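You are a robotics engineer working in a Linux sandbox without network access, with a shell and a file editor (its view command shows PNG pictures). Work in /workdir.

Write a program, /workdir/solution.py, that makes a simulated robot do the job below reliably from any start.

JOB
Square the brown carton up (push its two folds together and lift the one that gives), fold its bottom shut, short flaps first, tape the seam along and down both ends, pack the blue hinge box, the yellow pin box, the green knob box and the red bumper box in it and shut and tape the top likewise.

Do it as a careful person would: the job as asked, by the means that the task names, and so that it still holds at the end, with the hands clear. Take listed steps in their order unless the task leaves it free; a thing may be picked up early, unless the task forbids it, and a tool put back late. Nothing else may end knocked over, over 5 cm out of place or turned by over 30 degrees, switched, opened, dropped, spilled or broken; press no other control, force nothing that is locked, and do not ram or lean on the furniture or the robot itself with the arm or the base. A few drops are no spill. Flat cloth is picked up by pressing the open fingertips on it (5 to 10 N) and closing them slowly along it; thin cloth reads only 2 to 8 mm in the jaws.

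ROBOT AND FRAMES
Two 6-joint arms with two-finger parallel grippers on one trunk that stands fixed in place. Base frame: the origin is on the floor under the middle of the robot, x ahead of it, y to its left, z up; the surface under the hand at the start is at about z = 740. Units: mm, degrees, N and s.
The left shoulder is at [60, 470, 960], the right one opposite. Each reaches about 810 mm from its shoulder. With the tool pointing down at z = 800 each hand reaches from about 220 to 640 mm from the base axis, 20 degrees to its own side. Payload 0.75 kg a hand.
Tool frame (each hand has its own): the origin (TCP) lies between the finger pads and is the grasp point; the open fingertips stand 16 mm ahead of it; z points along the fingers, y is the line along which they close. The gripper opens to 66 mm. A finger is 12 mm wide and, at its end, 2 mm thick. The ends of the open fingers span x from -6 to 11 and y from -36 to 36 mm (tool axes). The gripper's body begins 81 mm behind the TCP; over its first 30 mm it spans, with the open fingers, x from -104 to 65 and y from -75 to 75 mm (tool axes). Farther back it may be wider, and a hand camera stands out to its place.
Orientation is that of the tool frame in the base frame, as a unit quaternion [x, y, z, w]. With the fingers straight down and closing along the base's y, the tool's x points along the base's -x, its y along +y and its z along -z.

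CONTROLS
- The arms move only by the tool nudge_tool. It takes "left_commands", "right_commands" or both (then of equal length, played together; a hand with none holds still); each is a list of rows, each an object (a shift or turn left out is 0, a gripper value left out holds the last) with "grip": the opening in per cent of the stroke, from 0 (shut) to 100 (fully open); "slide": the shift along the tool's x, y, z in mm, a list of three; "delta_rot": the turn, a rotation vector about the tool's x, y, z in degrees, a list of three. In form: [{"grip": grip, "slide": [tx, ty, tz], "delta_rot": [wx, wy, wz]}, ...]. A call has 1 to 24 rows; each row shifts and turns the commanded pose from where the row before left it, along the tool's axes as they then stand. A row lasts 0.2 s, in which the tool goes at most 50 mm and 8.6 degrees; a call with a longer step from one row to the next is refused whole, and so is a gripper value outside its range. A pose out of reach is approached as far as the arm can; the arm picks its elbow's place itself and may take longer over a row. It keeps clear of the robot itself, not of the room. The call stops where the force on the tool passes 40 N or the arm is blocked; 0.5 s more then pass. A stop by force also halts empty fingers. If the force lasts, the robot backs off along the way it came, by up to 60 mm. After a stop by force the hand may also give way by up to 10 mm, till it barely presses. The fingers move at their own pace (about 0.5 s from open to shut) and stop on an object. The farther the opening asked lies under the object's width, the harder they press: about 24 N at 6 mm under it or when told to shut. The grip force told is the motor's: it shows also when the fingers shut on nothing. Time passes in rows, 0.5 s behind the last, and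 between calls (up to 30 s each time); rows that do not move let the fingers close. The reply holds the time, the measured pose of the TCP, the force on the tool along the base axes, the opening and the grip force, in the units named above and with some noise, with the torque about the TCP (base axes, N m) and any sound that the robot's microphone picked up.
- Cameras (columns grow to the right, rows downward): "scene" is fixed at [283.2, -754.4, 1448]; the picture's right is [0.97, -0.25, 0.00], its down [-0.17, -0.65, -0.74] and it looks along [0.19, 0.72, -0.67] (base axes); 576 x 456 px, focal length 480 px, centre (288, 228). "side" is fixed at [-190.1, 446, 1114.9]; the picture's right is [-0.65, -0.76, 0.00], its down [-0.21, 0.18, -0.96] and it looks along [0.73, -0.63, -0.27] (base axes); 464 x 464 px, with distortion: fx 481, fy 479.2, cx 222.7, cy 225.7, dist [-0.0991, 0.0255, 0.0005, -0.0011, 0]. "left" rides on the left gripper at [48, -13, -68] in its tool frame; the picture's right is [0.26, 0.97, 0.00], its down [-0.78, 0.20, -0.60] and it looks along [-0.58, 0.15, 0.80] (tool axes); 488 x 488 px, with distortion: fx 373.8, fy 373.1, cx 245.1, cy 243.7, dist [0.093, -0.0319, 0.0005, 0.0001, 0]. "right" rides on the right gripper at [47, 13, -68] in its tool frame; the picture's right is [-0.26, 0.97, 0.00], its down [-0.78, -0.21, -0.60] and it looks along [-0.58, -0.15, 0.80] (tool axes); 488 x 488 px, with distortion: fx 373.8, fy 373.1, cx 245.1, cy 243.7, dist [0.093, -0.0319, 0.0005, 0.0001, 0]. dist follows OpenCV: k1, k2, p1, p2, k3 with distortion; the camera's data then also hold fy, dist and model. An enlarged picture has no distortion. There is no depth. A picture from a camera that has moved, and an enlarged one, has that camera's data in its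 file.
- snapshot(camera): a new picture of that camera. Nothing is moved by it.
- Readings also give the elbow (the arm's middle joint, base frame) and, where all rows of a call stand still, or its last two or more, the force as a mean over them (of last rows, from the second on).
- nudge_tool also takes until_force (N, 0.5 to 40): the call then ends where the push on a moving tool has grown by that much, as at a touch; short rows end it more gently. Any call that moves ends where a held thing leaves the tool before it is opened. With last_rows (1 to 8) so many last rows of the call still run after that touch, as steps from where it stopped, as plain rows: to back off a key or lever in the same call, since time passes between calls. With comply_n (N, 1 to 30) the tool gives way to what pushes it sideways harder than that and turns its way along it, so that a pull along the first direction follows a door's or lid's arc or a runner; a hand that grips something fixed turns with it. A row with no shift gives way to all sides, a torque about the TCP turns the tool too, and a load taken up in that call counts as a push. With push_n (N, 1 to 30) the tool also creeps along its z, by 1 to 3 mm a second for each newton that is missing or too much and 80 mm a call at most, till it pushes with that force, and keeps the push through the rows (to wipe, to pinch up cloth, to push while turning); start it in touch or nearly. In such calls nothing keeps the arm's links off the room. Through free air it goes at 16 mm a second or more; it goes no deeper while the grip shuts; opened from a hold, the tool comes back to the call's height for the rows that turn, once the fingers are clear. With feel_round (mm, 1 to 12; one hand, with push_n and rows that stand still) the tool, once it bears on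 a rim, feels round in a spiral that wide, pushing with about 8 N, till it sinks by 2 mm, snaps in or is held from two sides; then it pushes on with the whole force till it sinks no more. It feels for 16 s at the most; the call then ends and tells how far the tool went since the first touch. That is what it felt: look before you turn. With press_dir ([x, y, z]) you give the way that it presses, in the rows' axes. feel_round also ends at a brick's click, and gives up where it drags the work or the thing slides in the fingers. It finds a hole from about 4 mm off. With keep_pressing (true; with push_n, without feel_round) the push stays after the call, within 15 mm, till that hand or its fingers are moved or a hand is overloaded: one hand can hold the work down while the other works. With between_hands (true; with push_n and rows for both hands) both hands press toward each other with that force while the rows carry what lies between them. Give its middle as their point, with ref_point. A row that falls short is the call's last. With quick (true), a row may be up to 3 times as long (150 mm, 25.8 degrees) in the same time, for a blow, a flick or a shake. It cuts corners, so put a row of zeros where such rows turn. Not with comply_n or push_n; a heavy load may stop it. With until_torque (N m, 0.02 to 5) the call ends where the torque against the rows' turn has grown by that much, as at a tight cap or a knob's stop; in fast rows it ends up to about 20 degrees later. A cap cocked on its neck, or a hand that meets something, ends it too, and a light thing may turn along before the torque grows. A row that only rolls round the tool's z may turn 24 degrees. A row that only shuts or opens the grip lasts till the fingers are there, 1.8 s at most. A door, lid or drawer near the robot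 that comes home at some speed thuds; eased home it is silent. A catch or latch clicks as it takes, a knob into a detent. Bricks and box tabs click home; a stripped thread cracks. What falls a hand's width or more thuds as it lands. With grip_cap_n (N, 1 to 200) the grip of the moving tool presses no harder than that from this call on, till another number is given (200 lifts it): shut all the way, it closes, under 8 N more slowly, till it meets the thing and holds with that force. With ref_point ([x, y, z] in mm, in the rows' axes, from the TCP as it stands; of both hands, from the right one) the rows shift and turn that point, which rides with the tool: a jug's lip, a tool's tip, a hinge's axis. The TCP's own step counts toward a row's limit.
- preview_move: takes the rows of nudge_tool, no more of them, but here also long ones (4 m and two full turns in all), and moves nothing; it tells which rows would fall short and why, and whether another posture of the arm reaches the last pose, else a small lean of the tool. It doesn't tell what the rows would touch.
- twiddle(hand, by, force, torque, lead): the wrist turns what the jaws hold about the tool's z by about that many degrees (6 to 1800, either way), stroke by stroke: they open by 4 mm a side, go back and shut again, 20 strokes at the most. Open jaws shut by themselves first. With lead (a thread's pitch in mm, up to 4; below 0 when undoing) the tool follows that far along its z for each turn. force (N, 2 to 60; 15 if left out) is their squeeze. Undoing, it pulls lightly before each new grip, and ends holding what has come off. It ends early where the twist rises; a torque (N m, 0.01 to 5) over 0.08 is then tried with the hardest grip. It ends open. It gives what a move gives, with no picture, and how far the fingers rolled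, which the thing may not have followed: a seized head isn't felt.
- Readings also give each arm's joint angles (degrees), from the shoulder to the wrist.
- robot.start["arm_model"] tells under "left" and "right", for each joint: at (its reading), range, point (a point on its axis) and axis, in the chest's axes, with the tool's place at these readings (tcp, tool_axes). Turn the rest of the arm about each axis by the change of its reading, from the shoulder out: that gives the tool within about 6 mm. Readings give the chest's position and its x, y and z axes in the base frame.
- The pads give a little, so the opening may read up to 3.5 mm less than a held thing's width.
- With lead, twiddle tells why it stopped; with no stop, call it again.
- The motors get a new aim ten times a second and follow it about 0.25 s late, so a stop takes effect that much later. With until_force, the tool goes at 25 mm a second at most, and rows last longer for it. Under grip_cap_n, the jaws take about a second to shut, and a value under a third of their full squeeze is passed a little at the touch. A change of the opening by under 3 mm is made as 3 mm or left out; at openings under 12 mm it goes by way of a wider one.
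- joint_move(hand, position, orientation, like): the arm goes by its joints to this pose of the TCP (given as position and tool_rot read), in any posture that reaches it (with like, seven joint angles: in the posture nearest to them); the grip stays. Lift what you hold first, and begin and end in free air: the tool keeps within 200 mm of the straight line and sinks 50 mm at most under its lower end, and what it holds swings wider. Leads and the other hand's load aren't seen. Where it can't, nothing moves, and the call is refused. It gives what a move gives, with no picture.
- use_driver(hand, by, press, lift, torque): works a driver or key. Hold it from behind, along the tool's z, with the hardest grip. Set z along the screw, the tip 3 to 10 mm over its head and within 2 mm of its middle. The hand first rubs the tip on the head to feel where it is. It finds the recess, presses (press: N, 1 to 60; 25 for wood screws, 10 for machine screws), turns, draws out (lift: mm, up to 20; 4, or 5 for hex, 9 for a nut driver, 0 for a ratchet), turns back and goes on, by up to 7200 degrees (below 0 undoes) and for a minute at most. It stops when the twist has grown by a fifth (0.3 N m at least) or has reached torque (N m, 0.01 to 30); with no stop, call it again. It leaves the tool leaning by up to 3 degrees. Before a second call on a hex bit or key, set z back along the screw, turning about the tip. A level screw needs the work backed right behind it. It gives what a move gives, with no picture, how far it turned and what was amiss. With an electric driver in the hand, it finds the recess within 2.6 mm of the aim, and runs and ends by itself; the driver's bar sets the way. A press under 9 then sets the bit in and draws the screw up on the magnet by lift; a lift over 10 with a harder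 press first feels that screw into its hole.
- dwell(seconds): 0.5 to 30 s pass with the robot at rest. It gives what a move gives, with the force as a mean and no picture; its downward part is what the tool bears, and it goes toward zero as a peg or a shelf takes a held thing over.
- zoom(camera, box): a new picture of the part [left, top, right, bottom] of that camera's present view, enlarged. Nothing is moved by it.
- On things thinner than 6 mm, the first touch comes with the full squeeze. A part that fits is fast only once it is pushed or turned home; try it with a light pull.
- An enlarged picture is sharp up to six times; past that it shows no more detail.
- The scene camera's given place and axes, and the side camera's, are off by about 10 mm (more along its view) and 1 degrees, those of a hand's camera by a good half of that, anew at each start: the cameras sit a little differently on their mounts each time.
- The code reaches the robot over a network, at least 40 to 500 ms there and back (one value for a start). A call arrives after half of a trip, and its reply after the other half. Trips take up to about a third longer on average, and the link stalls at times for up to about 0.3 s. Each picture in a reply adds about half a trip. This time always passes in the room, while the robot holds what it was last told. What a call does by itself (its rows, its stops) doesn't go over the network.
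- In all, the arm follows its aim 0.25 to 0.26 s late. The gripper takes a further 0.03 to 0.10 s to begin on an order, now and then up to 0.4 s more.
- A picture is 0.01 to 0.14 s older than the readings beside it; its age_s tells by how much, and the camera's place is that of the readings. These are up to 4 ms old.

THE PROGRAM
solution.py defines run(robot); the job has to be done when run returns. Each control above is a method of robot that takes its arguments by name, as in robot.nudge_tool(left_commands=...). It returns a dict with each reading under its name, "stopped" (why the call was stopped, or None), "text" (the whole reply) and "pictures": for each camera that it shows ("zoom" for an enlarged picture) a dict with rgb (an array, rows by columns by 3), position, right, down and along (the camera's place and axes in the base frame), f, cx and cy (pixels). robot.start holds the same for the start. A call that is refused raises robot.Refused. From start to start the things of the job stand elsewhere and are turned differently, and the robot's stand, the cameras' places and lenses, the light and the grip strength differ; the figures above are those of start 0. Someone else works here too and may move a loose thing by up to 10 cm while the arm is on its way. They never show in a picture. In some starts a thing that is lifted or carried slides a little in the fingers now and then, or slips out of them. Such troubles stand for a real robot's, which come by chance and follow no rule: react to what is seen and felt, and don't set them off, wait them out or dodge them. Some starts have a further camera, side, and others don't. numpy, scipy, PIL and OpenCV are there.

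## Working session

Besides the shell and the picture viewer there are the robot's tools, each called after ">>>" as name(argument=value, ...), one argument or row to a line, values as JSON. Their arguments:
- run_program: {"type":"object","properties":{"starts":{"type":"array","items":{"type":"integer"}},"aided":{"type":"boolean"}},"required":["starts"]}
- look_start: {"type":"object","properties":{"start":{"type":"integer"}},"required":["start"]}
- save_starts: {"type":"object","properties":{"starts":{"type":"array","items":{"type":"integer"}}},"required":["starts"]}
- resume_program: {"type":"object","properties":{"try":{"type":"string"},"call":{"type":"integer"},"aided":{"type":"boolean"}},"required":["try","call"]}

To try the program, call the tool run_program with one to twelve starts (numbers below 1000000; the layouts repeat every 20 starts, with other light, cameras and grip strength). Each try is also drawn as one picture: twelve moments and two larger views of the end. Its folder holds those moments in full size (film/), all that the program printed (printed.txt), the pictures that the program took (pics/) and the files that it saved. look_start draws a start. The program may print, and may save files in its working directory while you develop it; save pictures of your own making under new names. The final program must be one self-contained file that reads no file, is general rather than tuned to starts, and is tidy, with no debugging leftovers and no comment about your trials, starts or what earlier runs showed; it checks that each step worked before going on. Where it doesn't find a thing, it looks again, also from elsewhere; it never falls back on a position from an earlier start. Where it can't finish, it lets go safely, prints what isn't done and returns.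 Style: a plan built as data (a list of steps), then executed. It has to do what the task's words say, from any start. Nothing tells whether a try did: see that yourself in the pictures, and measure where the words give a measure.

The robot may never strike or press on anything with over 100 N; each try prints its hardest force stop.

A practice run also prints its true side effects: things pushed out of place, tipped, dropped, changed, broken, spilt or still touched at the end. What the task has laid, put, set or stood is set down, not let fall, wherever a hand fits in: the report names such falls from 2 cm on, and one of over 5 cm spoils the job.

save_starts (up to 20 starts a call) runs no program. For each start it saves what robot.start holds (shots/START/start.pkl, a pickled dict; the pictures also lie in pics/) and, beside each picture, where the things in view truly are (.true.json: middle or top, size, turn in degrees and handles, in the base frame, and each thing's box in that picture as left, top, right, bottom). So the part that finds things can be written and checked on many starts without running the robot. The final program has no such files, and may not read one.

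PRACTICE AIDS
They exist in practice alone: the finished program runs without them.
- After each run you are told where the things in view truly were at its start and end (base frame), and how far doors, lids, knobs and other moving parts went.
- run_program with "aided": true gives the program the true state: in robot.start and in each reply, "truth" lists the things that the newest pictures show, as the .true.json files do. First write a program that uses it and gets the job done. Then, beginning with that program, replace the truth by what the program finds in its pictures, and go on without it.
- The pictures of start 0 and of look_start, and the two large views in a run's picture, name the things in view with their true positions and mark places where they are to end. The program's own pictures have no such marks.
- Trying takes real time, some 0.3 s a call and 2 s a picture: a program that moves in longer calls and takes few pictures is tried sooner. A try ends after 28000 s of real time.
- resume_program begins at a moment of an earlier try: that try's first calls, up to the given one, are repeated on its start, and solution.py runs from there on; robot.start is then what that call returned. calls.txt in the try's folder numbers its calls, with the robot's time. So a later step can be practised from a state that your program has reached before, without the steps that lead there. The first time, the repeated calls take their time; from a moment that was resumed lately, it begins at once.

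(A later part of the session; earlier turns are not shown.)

```bash
cd /workdir && ls && wc -l src/*.py dev/*.py
```

```text
cal
dev
pics
runs
shots
solution.py
src
start0
tmp
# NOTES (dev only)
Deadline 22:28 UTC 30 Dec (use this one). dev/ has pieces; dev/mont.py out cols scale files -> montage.
   134 src/00_head.py
   388 src/10_arm.py
   137 src/20_calib.py
     9 src/30_things.py
    31 dev/ba.py
    27 dev/ba2.py
    26 dev/ba3.py
    40 dev/base0.py
    55 dev/bot.py
    16 dev/clamp.py
    37 dev/design.py
   129 dev/devtools.py
    34 dev/dry.py
    18 dev/e1.py
    39 dev/e10.py
    26 dev/e11.py
    17 dev/e12.py
    20 dev/e13.py
    20 dev/e14.py
    13 dev/e15.py
    33 dev/e16.py
    38 dev/e17.py
    23 dev/e18.py
    22 dev/e19.py
    15 dev/e2.py
    19 dev/e20.py
    48 dev/e21.py
    38 dev/e22.py
    43 dev/e23.py
    65 dev/e24.py
    62 dev/e25.py
    74 dev/e26.py
    71 dev/e27.py
    76 dev/e28.py
     7 dev/e29.py
    10 dev/e3.py
    13 dev/e30.py
     9 dev/e31.py
    13 dev/e32.py
    16 dev/e33.py
     5 dev/e34.py
     2 dev/e35.py
    24 dev/e4.py
     9 dev/e5.py
    17 dev/e6.py
    28 dev/e7.py
    31 dev/e8.py
    19 dev/e9.py
    63 dev/fing.py
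    33 dev/flaps.py
    34 dev/fric.py
    18 dev/fric2.py
    23 dev/geo.py
    34 dev/gun.py
    44 dev/kin.py
    12 dev/mont.py
    25 dev/off.py
    35 dev/shut.py
    30 dev/shut2.py
    18 dev/stiff.py
  2415 total
```

```bash
cd /workdir && cat src/00_head.py src/10_arm.py
```

```text
"""Erect a flat carton, tape its bottom, pack four boxes and tape its top.

Lengths are in mm and angles in degrees, in the robot's base frame.
"""
import cv2
import numpy as np
from scipy.ndimage import map_coordinates
from scipy.optimize import least_squares
from scipy.spatial.distance import cdist
from scipy.spatial.transform import Rotation

HANDS = ("left", "right")
X, Y, Z = np.eye(3)


class Failed(Exception):
    """A step did not work out."""


# ---------------------------------------------------------------- geometry

def vec(*v):
    return np.array(v, float)


def norm(v):
    return float(np.linalg.norm(v))


def unit(v):
    v = np.asarray(v, float)
    return v / np.linalg.norm(v, axis=-1, keepdims=True)


def sin(a):
    return np.sin(np.radians(a))


def cos(a):
    return np.cos(np.radians(a))


def atan2(y, x):
    return np.degrees(np.arctan2(y, x))


def wrap(a, period=360.0):
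    return (a + period / 2) % period - period / 2


def rx(a):
    c, s = cos(a), sin(a)
    return np.array([[1, 0, 0], [0, c, -s], [0, s, c]])


def ry(a):
    c, s = cos(a), sin(a)
    return np.array([[c, 0, s], [0, 1, 0], [-s, 0, c]])


def rz(a):
    c, s = cos(a), sin(a)
    return np.array([[c, -s, 0], [s, c, 0], [0, 0, 1]])


def turn(rotvec):
    return cv2.Rodrigues(np.radians(np.asarray(rotvec, float)))[0]


def turn_of(matrix):
    return np.degrees(Rotation.from_matrix(matrix).as_rotvec())


def axes(z, y=None, x=None):
    """Axes with this z, and y (or x) as near as can be to the one given."""
    z = unit(z)
    x = unit(np.cross(y, z) if x is None else x - z * (z @ x))
    return np.column_stack([x, np.cross(z, x), z])


class Pose:
    """A rigid frame; `pose @ other` chains frames, `pose(points)` maps points.

    As a goal for a hand it may also carry the force (N) that the hand is to exert there.
    """
    force = np.zeros(3)

    def __init__(self, p=(0, 0, 0), R=None):
        self.p = np.array(p, float)
        self.R = np.eye(3) if R is None else np.array(R, float)

    def __matmul__(self, other):
        return Pose(self(other.p), self.R @ other.R)

    def __call__(self, points):
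        return np.asarray(points, float) @ self.R.T + self.p

    def __add__(self, shift):
        return Pose(self.p + shift, self.R)

    def __sub__(self, shift):
        return Pose(self.p - shift, self.R)

    def inv(self):
        return Pose(-self.R.T @ self.p, self.R.T)

    def pushing(self, force):
        pose = Pose(self.p, self.R)
        pose.force = np.asarray(force, float)
        return pose

    def back(self, distance):
        return self + -distance * self.R[:, 2]

    def turned(self, rotvec, about):
        R = turn(rotvec)
        return Pose(about + R @ (self.p - about), R @ self.R)

    def toward(self, other, share):
        return Pose(self.p + share * (other.p - self.p),
                    self.R @ turn(share * turn_of(self.R.T @ other.R))
                    ).pushing(self.force + share * (other.force - self.force))

    def gap(self, other):
        return norm(other.p - self.p), norm(turn_of(self.R.T @ other.R))

    @property
    def yaw(self):
        return atan2(self.R[1, 0], self.R[0, 0])


def small_pose(six):
    return Pose(six[:3], turn(six[3:6]))


# ---------------------------------------------------------------- the robot

class Arm:
    """Kinematics of one arm, with the corrections that calibration finds.

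    Joint angles are kept in the right arm's sense; the left arm mirrors them.
    """
    UPPER = vec(59.55, 0, 300)
    FORE, HAND = 300.0, 199.7
    LOW = vec(-175, -104, 2, -175, -105, -175)
    HIGH = vec(175, 70, 178, 175, 126, 175)
    STIFFNESS = vec(1350, 4500, 3800, 800, 1600, 250)   # N mm for each degree
    BODY = np.array([(0, -48, -89, 34), (0, 0, -89, 34), (0, 48, -89, 34), (46, -14, -80, 25), (46, 14, -80, 25),
                     (-74, 0, -140, 36), (0, 0, -130, 45), (0, 0, -170, 38)])   # balls: x, y, z, radius
    FRICTION = vec(0.26, 0.6, 0.43, 0.17, 0.13, 0.32)   # degrees that a joint stops short

    def __init__(self, name, start):
        self.name = name
        self.side = 1 if name == "left" else -1
        self.mirror = vec(-1, 1, 1, -1, 1, -1) if name == "left" else np.ones(6)
        self.shoulder = vec(*start["arm_model"][name]["point"][1]) + np.round(start["chest position"])
        self.zero = np.zeros(6)
        self.mount = Pose()
        self.given_camera = self.read_pose(start).inv() @ picture_pose(start["pictures"][name])

    def read_pose(self, reply):
        return Pose(reply[self.name + "_position"],
                    Rotation.from_quat(reply[self.name + "_tool_rot"]).as_matrix())

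    def read_joints(self, reply):
        coarse = np.delete(reply[self.name + "_joint angles"], 2) * self.mirror
        fine = self.joints(self.read_pose(reply), coarse)
        return coarse if fine is None or np.abs(fine - coarse).max() > 1 else fine

    def links(self, q):
        """Elbow, wrist and tool pose at these joint angles."""
        upper = rz(q[0]) @ ry(q[1])
        fore = upper @ ry(q[2])
        elbow = self.shoulder + upper @ self.UPPER
        wrist = elbow + self.FORE * fore[:, 2]
        R = fore @ rz(q[3]) @ ry(q[4]) @ rz(q[5])
        return elbow, wrist, Pose(wrist + self.HAND * R[:, 2], R)

    def tool(self, q):
        return self.links(q)[2]

    def balls(self, postures, width, held):
        """Centres (for each posture) and radii of balls that fill the arm, its hand and what it holds."""
        q = np.atleast_2d(postures)
        upper = Rotation.from_euler("ZY", q[:, :2], degrees=True)
        fore = Rotation.from_euler("ZY", np.c_[q[:, 0], q[:, 1] + q[:, 2]], degrees=True)
        R = (fore * Rotation.from_euler("ZYZ", q[:, 3:], degrees=True)).as_matrix()
        elbow = self.shoulder + upper.apply(self.UPPER)
        wrist = elbow + fore.apply(self.FORE * Z)
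        fingers = [(3, s * (width / 2 + 1 + 0.22 * d), 16 - d, 5 + 0.3 * d) for s in (1, -1) for d in (5, 22, 45, 70)]
        own = np.vstack([fingers, self.BODY, *held])
        hand = wrist[:, None] + np.einsum("nij,mj->nmi", R, own[:, :3] + self.HAND * Z)
        forearm = np.linspace(wrist, elbow, 7, axis=1)
        return np.concatenate([hand, forearm], 1), np.r_[own[:, 3], [36] * 7]

    def give(self, q, force, at=None):
        """How far the soft joints have to be aimed past q to exert a force, at the TCP or at a point."""
        elbow, wrist, tool = self.links(q)
        across = rz(q[0]) @ Y
        fore = rz(q[0]) @ ry(q[1] + q[2])
        shafts = [Z, across, across, fore[:, 2], fore @ rz(q[3]) @ Y, tool.R[:, 2]]
        levers = (tool.p if at is None else at) - np.array([self.shoulder] * 2 + [elbow] + [wrist] * 3)
        return (np.cross(shafts, levers) @ force) / self.STIFFNESS

    def sag(self, q):
        """How far the joints have to be aimed past q to carry the arm itself."""
        elbow, _, tool = self.links(q)
        return self.give(q, 12 * Z, elbow) * (0, 1, 0, 0, 0, 0) + self.give(q, 6.2 * Z, tool.back(120).p)

    def joints(self, pose, near=None):
        """Joint angles that give this tool pose, or None if it is too far."""
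        w = pose.p - self.HAND * pose.R[:, 2] - self.shoulder
        r, d, a = np.hypot(w[0], w[1]), norm(w), norm(self.UPPER)
        c = (a * a + d * d - self.FORE ** 2) / (2 * a * d)
        if abs(c) > 1:
            return None
        upper = atan2(r, w[2]) - np.degrees(np.arccos(c))
        fore = atan2(r - a * sin(upper), w[2] - a * cos(upper)) % 360
        waist, lift = atan2(w[1], w[0]), upper - atan2(self.UPPER[0], self.UPPER[2])
        M = (rz(waist) @ ry(fore)).T @ pose.R
        bend = np.degrees(np.arccos(np.clip(M[2, 2], -1, 1)))
        both = [vec(waist, lift, fore - lift, atan2(s * M[1, 2], s * M[0, 2]), s * bend,
                    atan2(s * M[2, 1], -s * M[2, 0])) for s in (1, -1)]
        if near is None:
            return both[0]
        return near + min((wrap(q - near) for q in both), key=lambda dq: np.abs(dq).sum())

    def ways(self, poses):
        """For both postures of the wrist: the margin left on a way through these poses, and the first angles."""
        first = self.joints(poses[0])
        if first is None:
            return [(-99.0, None)]
        ways = []
        for start in (wrap(first), wrap(first * (1, 1, 1, 1, -1, 1) + (0, 0, 0, 180, 0, 180))):
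            q, room = start, self.margin(start)
            for a, b in zip(poses, poses[1:]):
                for share in np.linspace(0, 1, 2 + int(a.gap(b)[1] / 8 + a.gap(b)[0] / 50))[1:]:
                    q = self.joints(a.toward(b, share), q)
                    room = min(room, self.margin(q))
            ways.append((room, start))
        return ways

    def room(self, poses):
        return max(room for room, _ in self.ways(poses))

    def posture(self, poses, near):
        """Joint angles for the first of these poses from which the arm can go through them all."""
        ways = [(min(room, 8) - np.abs(q - near).sum() / 200, q) for room, q in self.ways(poses) if room > 1.5]
        if not ways:
            raise Failed(f"the {self.name} hand cannot reach {poses[0].p.round()}")
        return max(ways, key=lambda way: way[0])[1]

    def margin(self, q):
        """Degrees left to the nearest joint limit, for true joint angles."""
        if q is None:
            return -99.0
        return min((q - self.zero - self.LOW).min(), (self.HIGH - q + self.zero).min())

    @property
    def camera(self):
        """The hand camera's true pose in the tool frame."""
        return self.mount @ self.given_camera


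def picture_pose(picture):
    R = np.column_stack([picture["right"], picture["down"], picture["along"]])
    return Pose(picture["position"], Rotation.from_matrix(R).as_matrix())


class View:
    """A picture together with the pose and the lens of its camera."""

    def __init__(self, picture, camera):
        self.camera = camera
        self.rgb = picture["rgb"]
        self.given = self.pose = picture_pose(picture)
        self.focal = vec(picture["f"], picture.get("fy", picture["f"]))
        self.centre = vec(picture["cx"], picture["cy"])
        self.dist = np.array(picture.get("dist", np.zeros(5)), float)
        self.joints = self.width = None

    def pixels(self, points, pose=None):
        """Where points show; those behind or far beside the camera land far outside."""
        local = (pose or self.pose).inv()(points)
        xy = local[..., :2] / np.maximum(local[..., 2:], 1e-3)
        r2 = np.minimum((xy ** 2).sum(-1, keepdims=True), 1.5)
        xy = xy * (1 + self.dist[0] * r2 + self.dist[1] * r2 ** 2)
        return np.clip(xy * self.focal + self.centre - 0.5, -1e4, 1e4)

    def local_rays(self, pixels):
        xy = seen = (np.asarray(pixels, float) + 0.5 - self.centre) / self.focal
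        for _ in range(6):
            r2 = (xy ** 2).sum(-1, keepdims=True)
            xy = seen / (1 + self.dist[0] * r2 + self.dist[1] * r2 ** 2)
        return unit(np.concatenate([xy, np.ones_like(xy[..., :1])], -1))

    def on_level(self, pixels, z):
        """The points at height z that show at these pixels."""
        rays = self.local_rays(pixels) @ self.pose.R.T
        return self.pose.p + rays * (z - self.pose.p[2]) / np.minimum(rays[..., 2:], -1e-3)

    def inside(self, pixels, border=3):
        size = vec(*self.rgb.shape[1::-1])
        return ((pixels >= border) & (pixels <= size - 1 - border)).all(-1)


class Rig:
    """Moves the two arms in true (calibrated) coordinates and takes their pictures.

    The joints are soft, so each command is aimed off by what friction, sag and
    the wanted force will take away.
    """
    STROKE = 66.0

    def __init__(self, robot):
        self.robot = robot
        self.reply = robot.start
        self.arms = {h: Arm(h, robot.start) for h in HANDS}
        self.sent, self.aim, self.push, self.trend, self.trim, self.load = {}, {}, {}, {}, {}, {}
        self.held = {hand: [] for hand in HANDS}   # balls in the tool frame
        self.point = {hand: np.zeros(3) for hand in HANDS}   # where in the tool frame forces act
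        self.blocks = {}                           # what to keep clear of: name -> (pose, half sizes)
        for hand in HANDS:
            self.load[hand] = (0.0, np.zeros(3))
            self.take_over(hand)

    def take_over(self, hand):
        """The robot has dropped its command and holds the measured pose."""
        self.sent[hand] = self.arms[hand].read_pose(self.reply)
        self.aim[hand] = self.arms[hand].read_joints(self.reply)
        self.push[hand], self.trend[hand], self.trim[hand] = np.zeros(3), np.zeros(6), np.zeros(6)

    def joints(self, hand):
        return self.arms[hand].read_joints(self.reply) + self.arms[hand].zero

    def pose(self, hand):
        return self.arms[hand].tool(self.joints(hand))

    def aimed(self, hand):
        return self.arms[hand].tool(self.aim[hand] + self.arms[hand].zero).pushing(self.push[hand])

    def width(self, hand):
        return self.reply[hand + "_gripper_width"]

    def call(self, control, **arguments):
        self.reply = getattr(self.robot, control)(**arguments)
        return self.reply

    def wait(self, seconds=0.5):
        self.call("dwell", seconds=seconds)

    def grip(self, hand, width, **options):
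        """Set the opening in mm; returns the opening that the fingers came to."""
        rows = [{"grip": float(np.clip(100 * width / self.STROKE, 0, 100))}]
        self.call("nudge_tool", **{hand + "_commands": rows}, **options)
        if self.reply["stopped"]:
            self.take_over(hand)
        return self.width(hand)

    def command(self, hand, q, force):
        """The pose to send so that the arm comes to these true joint angles."""
        arm, (weight, middle) = self.arms[hand], self.load[hand]
        read = q - arm.zero
        self.trend[hand] = np.clip(self.trend[hand] + (read - self.aim[hand]) / 0.2, -1, 1)
        self.aim[hand], self.push[hand] = read, force
        return arm.tool(read + arm.FRICTION * self.trend[hand] + self.trim[hand] + arm.sag(q)
                        + arm.give(q, force, arm.tool(q)(self.point[hand]))
                        + arm.give(q, weight * Z, arm.tool(q)(middle)))

    def play(self, tracks, **options):
        """Run equally long lists of (true joint angles, force); True if not stopped."""
        rows = {h: [] for h in tracks}
        for points in zip(*tracks.values()):
            goals = {h: self.command(h, *point) for h, point in zip(tracks, points)}
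            count = max(1, int(np.ceil(max(np.divide(self.sent[h].gap(goals[h]), (48, 8.3)).max() for h in goals))))
            for hand, goal in goals.items():
                for left in range(count, 0, -1):
                    pose = self.sent[hand].toward(goal, 1 / left)
                    step, self.sent[hand] = self.sent[hand].inv() @ pose, pose
                    rows[hand].append({"slide": step.p.tolist(), "delta_rot": turn_of(step.R).tolist()})
        for first in range(0, len(rows[hand]), 24):
            self.call("nudge_tool", **{h + "_commands": r[first:first + 24] for h, r in rows.items()}, **options)
            if self.reply["stopped"]:
                for hand in tracks:
                    self.take_over(hand)
                return False
        return True

    def tracks(self, paths, step=35.0, swing=7.0):
        """Joint angles and forces along straight lines through equally many poses for each hand."""
        here = {h: self.aimed(h) for h in paths}
        tracks = {h: [(self.aim[h] + self.arms[h].zero, None)] for h in paths}
        for goals in zip(*paths.values()):
            gaps = np.array([(*here[h].gap(goal), norm(goal.force - here[h].force)) for h, goal in zip(paths, goals)])
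            done, stride = 0.0, 1 / max(1, np.ceil((gaps / (step, swing, step)).max()))
            while done < 0.9999:
                for share in np.minimum(1, done + stride / 2 ** np.arange(6)):
                    poses = {h: here[h].toward(goal, share) for h, goal in zip(paths, goals)}
                    joints = {h: self.arms[h].joints(poses[h], tracks[h][-1][0]) for h in paths}
                    for hand, q in joints.items():
                        if self.arms[hand].margin(q) < 1.5:
                            raise Failed(f"the {hand} hand cannot reach {poses[hand].p.round()}")
                    if all(np.abs(q - tracks[h][-1][0]).max() < 11 for h, q in joints.items()):
                        break
                for hand in paths:
                    tracks[hand].append((joints[hand], poses[hand].force))
                done = share
            here = dict(zip(paths, goals))
        return {h: track[1:] for h, track in tracks.items()}

    def move_both(self, paths, step=35.0, swing=7.0, **options):
        return self.play(self.tracks(paths, step, swing), **options)

    def move(self, hand, *poses, **options):
        return self.move_both({hand: poses}, **options)

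    def swing(self, goals, step=38.0):
        """Go to these true joint angles (a set for each hand), straight in joint space."""
        starts = {h: self.aim[h] + self.arms[h].zero for h in goals}
        count = 1
        for hand, goal in goals.items():
            self.trim[hand] = np.zeros(6)
            poses = [self.arms[hand].tool(q) for q in np.linspace(starts[hand], goal, 13)]
            gaps = np.array([a.gap(b) for a, b in zip(poses, poses[1:])])
            count = max(count, int(np.ceil(12 * (gaps / (step, step / 5)).max())))
        return self.play({h: [(q, np.zeros(3)) for q in np.linspace(starts[h], goal, count + 1)[1:]]
                          for h, goal in goals.items()})

    def clearance(self, hand, postures, but=()):
        """For each posture, how near the arm comes to a block or to the other arm."""
        other = HANDS[1 - HANDS.index(hand)]
        centres, radii = self.arms[hand].balls(postures, self.width(hand), self.held[hand])
        theirs, sizes = self.arms[other].balls(self.joints(other), self.width(other), self.held[other])
        gaps = [(cdist(centres.reshape(-1, 3), theirs[0]) - sizes).min(1).reshape(len(centres), -1)]
        for name, (pose, half) in self.blocks.items():
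            if name not in but:
                beyond = np.abs(pose.inv()(centres)) - half
                gaps.append(np.linalg.norm(np.maximum(beyond, 0), axis=-1) + np.minimum(beyond.max(-1), 0))
        return (np.min(gaps, 0) - radii).min(1)

    def route(self, hand, goal, room=30.0):
        """Postures to swing through so that the arm gets to the goal clear of everything."""
        arm, weights = self.arms[hand], vec(7, 7, 5, 2.5, 3.5, 1.5)
        ends = np.array([self.aim[hand] + arm.zero, goal])
        near = self.clearance(hand, ends) - 2

        def length(*postures):
            return np.linalg.norm(np.diff(postures, axis=0) * weights, axis=1).sum()

        def free(a, b):
            postures = np.linspace(a, b, 2 + int(length(a, b) / 15))
            away = np.linalg.norm((postures[:, None] - ends) * weights, axis=-1)
            return (self.clearance(hand, postures) >= np.minimum(room, (near + 0.12 * away).min(1))).all()

        if free(*ends):
            return [goal]
        random, reached, routes = np.random.default_rng(0), ([], []), []
        for i in range(900):
            middle = ends[0] + random.uniform() * (ends[1] - ends[0])
            via = np.clip(middle + random.normal(size=6) * (50 + i / 3) / weights,
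                          arm.LOW + arm.zero + 5, arm.HIGH + arm.zero - 5)
            linked = [free(end, via) for end in ends]
            if all(linked):
                routes.append([via, goal])
            elif any(linked):
                side = linked.index(True)
                reached[side].append(via)
                for other in sorted(reached[1 - side], key=lambda q: length(q, via))[:2]:
                    if free(via, other):
                        routes.append([other, via, goal] if side else [via, other, goal])
            if len(routes) >= 12:
                break
        if not routes:
            raise Failed(f"the {hand} arm finds no free way")
        return min(routes, key=lambda vias: length(ends[0], *vias))

    def travel(self, hand, *poses, step=38.0):
        """Go through free air to the first of these poses, in a posture that suits them all."""
        self.go(hand, self.arms[hand].posture(poses, self.joints(hand)), step)

    def go(self, hand, goal, step=38.0):
        for _ in range(3):
            if all(self.swing({hand: q}, step) for q in self.route(hand, goal)):
                if np.abs(self.joints(hand) - goal).max() > 30:
                    self.jump(hand, goal)
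                return
        raise Failed(f"the {hand} arm is held up on its way")

    def jump(self, hand, q):
        """Let the robot find its own way to these true joint angles; the command is then known exactly."""
        arm = self.arms[hand]
        pose = arm.tool(q - arm.zero)
        self.call("joint_move", hand=hand, position=pose.p.tolist(),
                  orientation=Rotation.from_matrix(pose.R).as_quat().tolist(),
                  like=np.insert((q - arm.zero) * arm.mirror, 2, 0).tolist())
        self.take_over(hand)
        if not self.reply["stopped"]:
            self.sent[hand], self.aim[hand] = pose, q - arm.zero

    def settle(self, hands, within=1.0, tries=4):
        """In free air, aim off by what the joints still fall short."""
        for _ in range(tries):
            off = [h for h in hands if max(self.pose(h).gap(self.aimed(h))) > within]
            if not off:
                return
            for hand in off:
                miss = self.aim[hand] - self.arms[hand].read_joints(self.reply)
                self.trim[hand] = self.trim[hand] + 0.8 * miss
                self.trend[hand] = np.clip(self.trend[hand] + miss / 0.4, -1, 1)
            self.move_both({h: [self.aimed(h)] for h in off})

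    def look(self, hand):
        view = View(self.robot.snapshot(camera=hand)["pictures"][hand], hand)
        arm = self.arms[hand]
        view.joints, view.width = arm.read_joints(self.reply), self.width(hand)
        view.pose = self.true_camera(view, arm.zero, arm.mount)
        return view

    def true_camera(self, view, zero, mount):
        arm = self.arms[view.camera]
        return arm.tool(view.joints + zero) @ mount @ arm.tool(view.joints).inv() @ view.given
```

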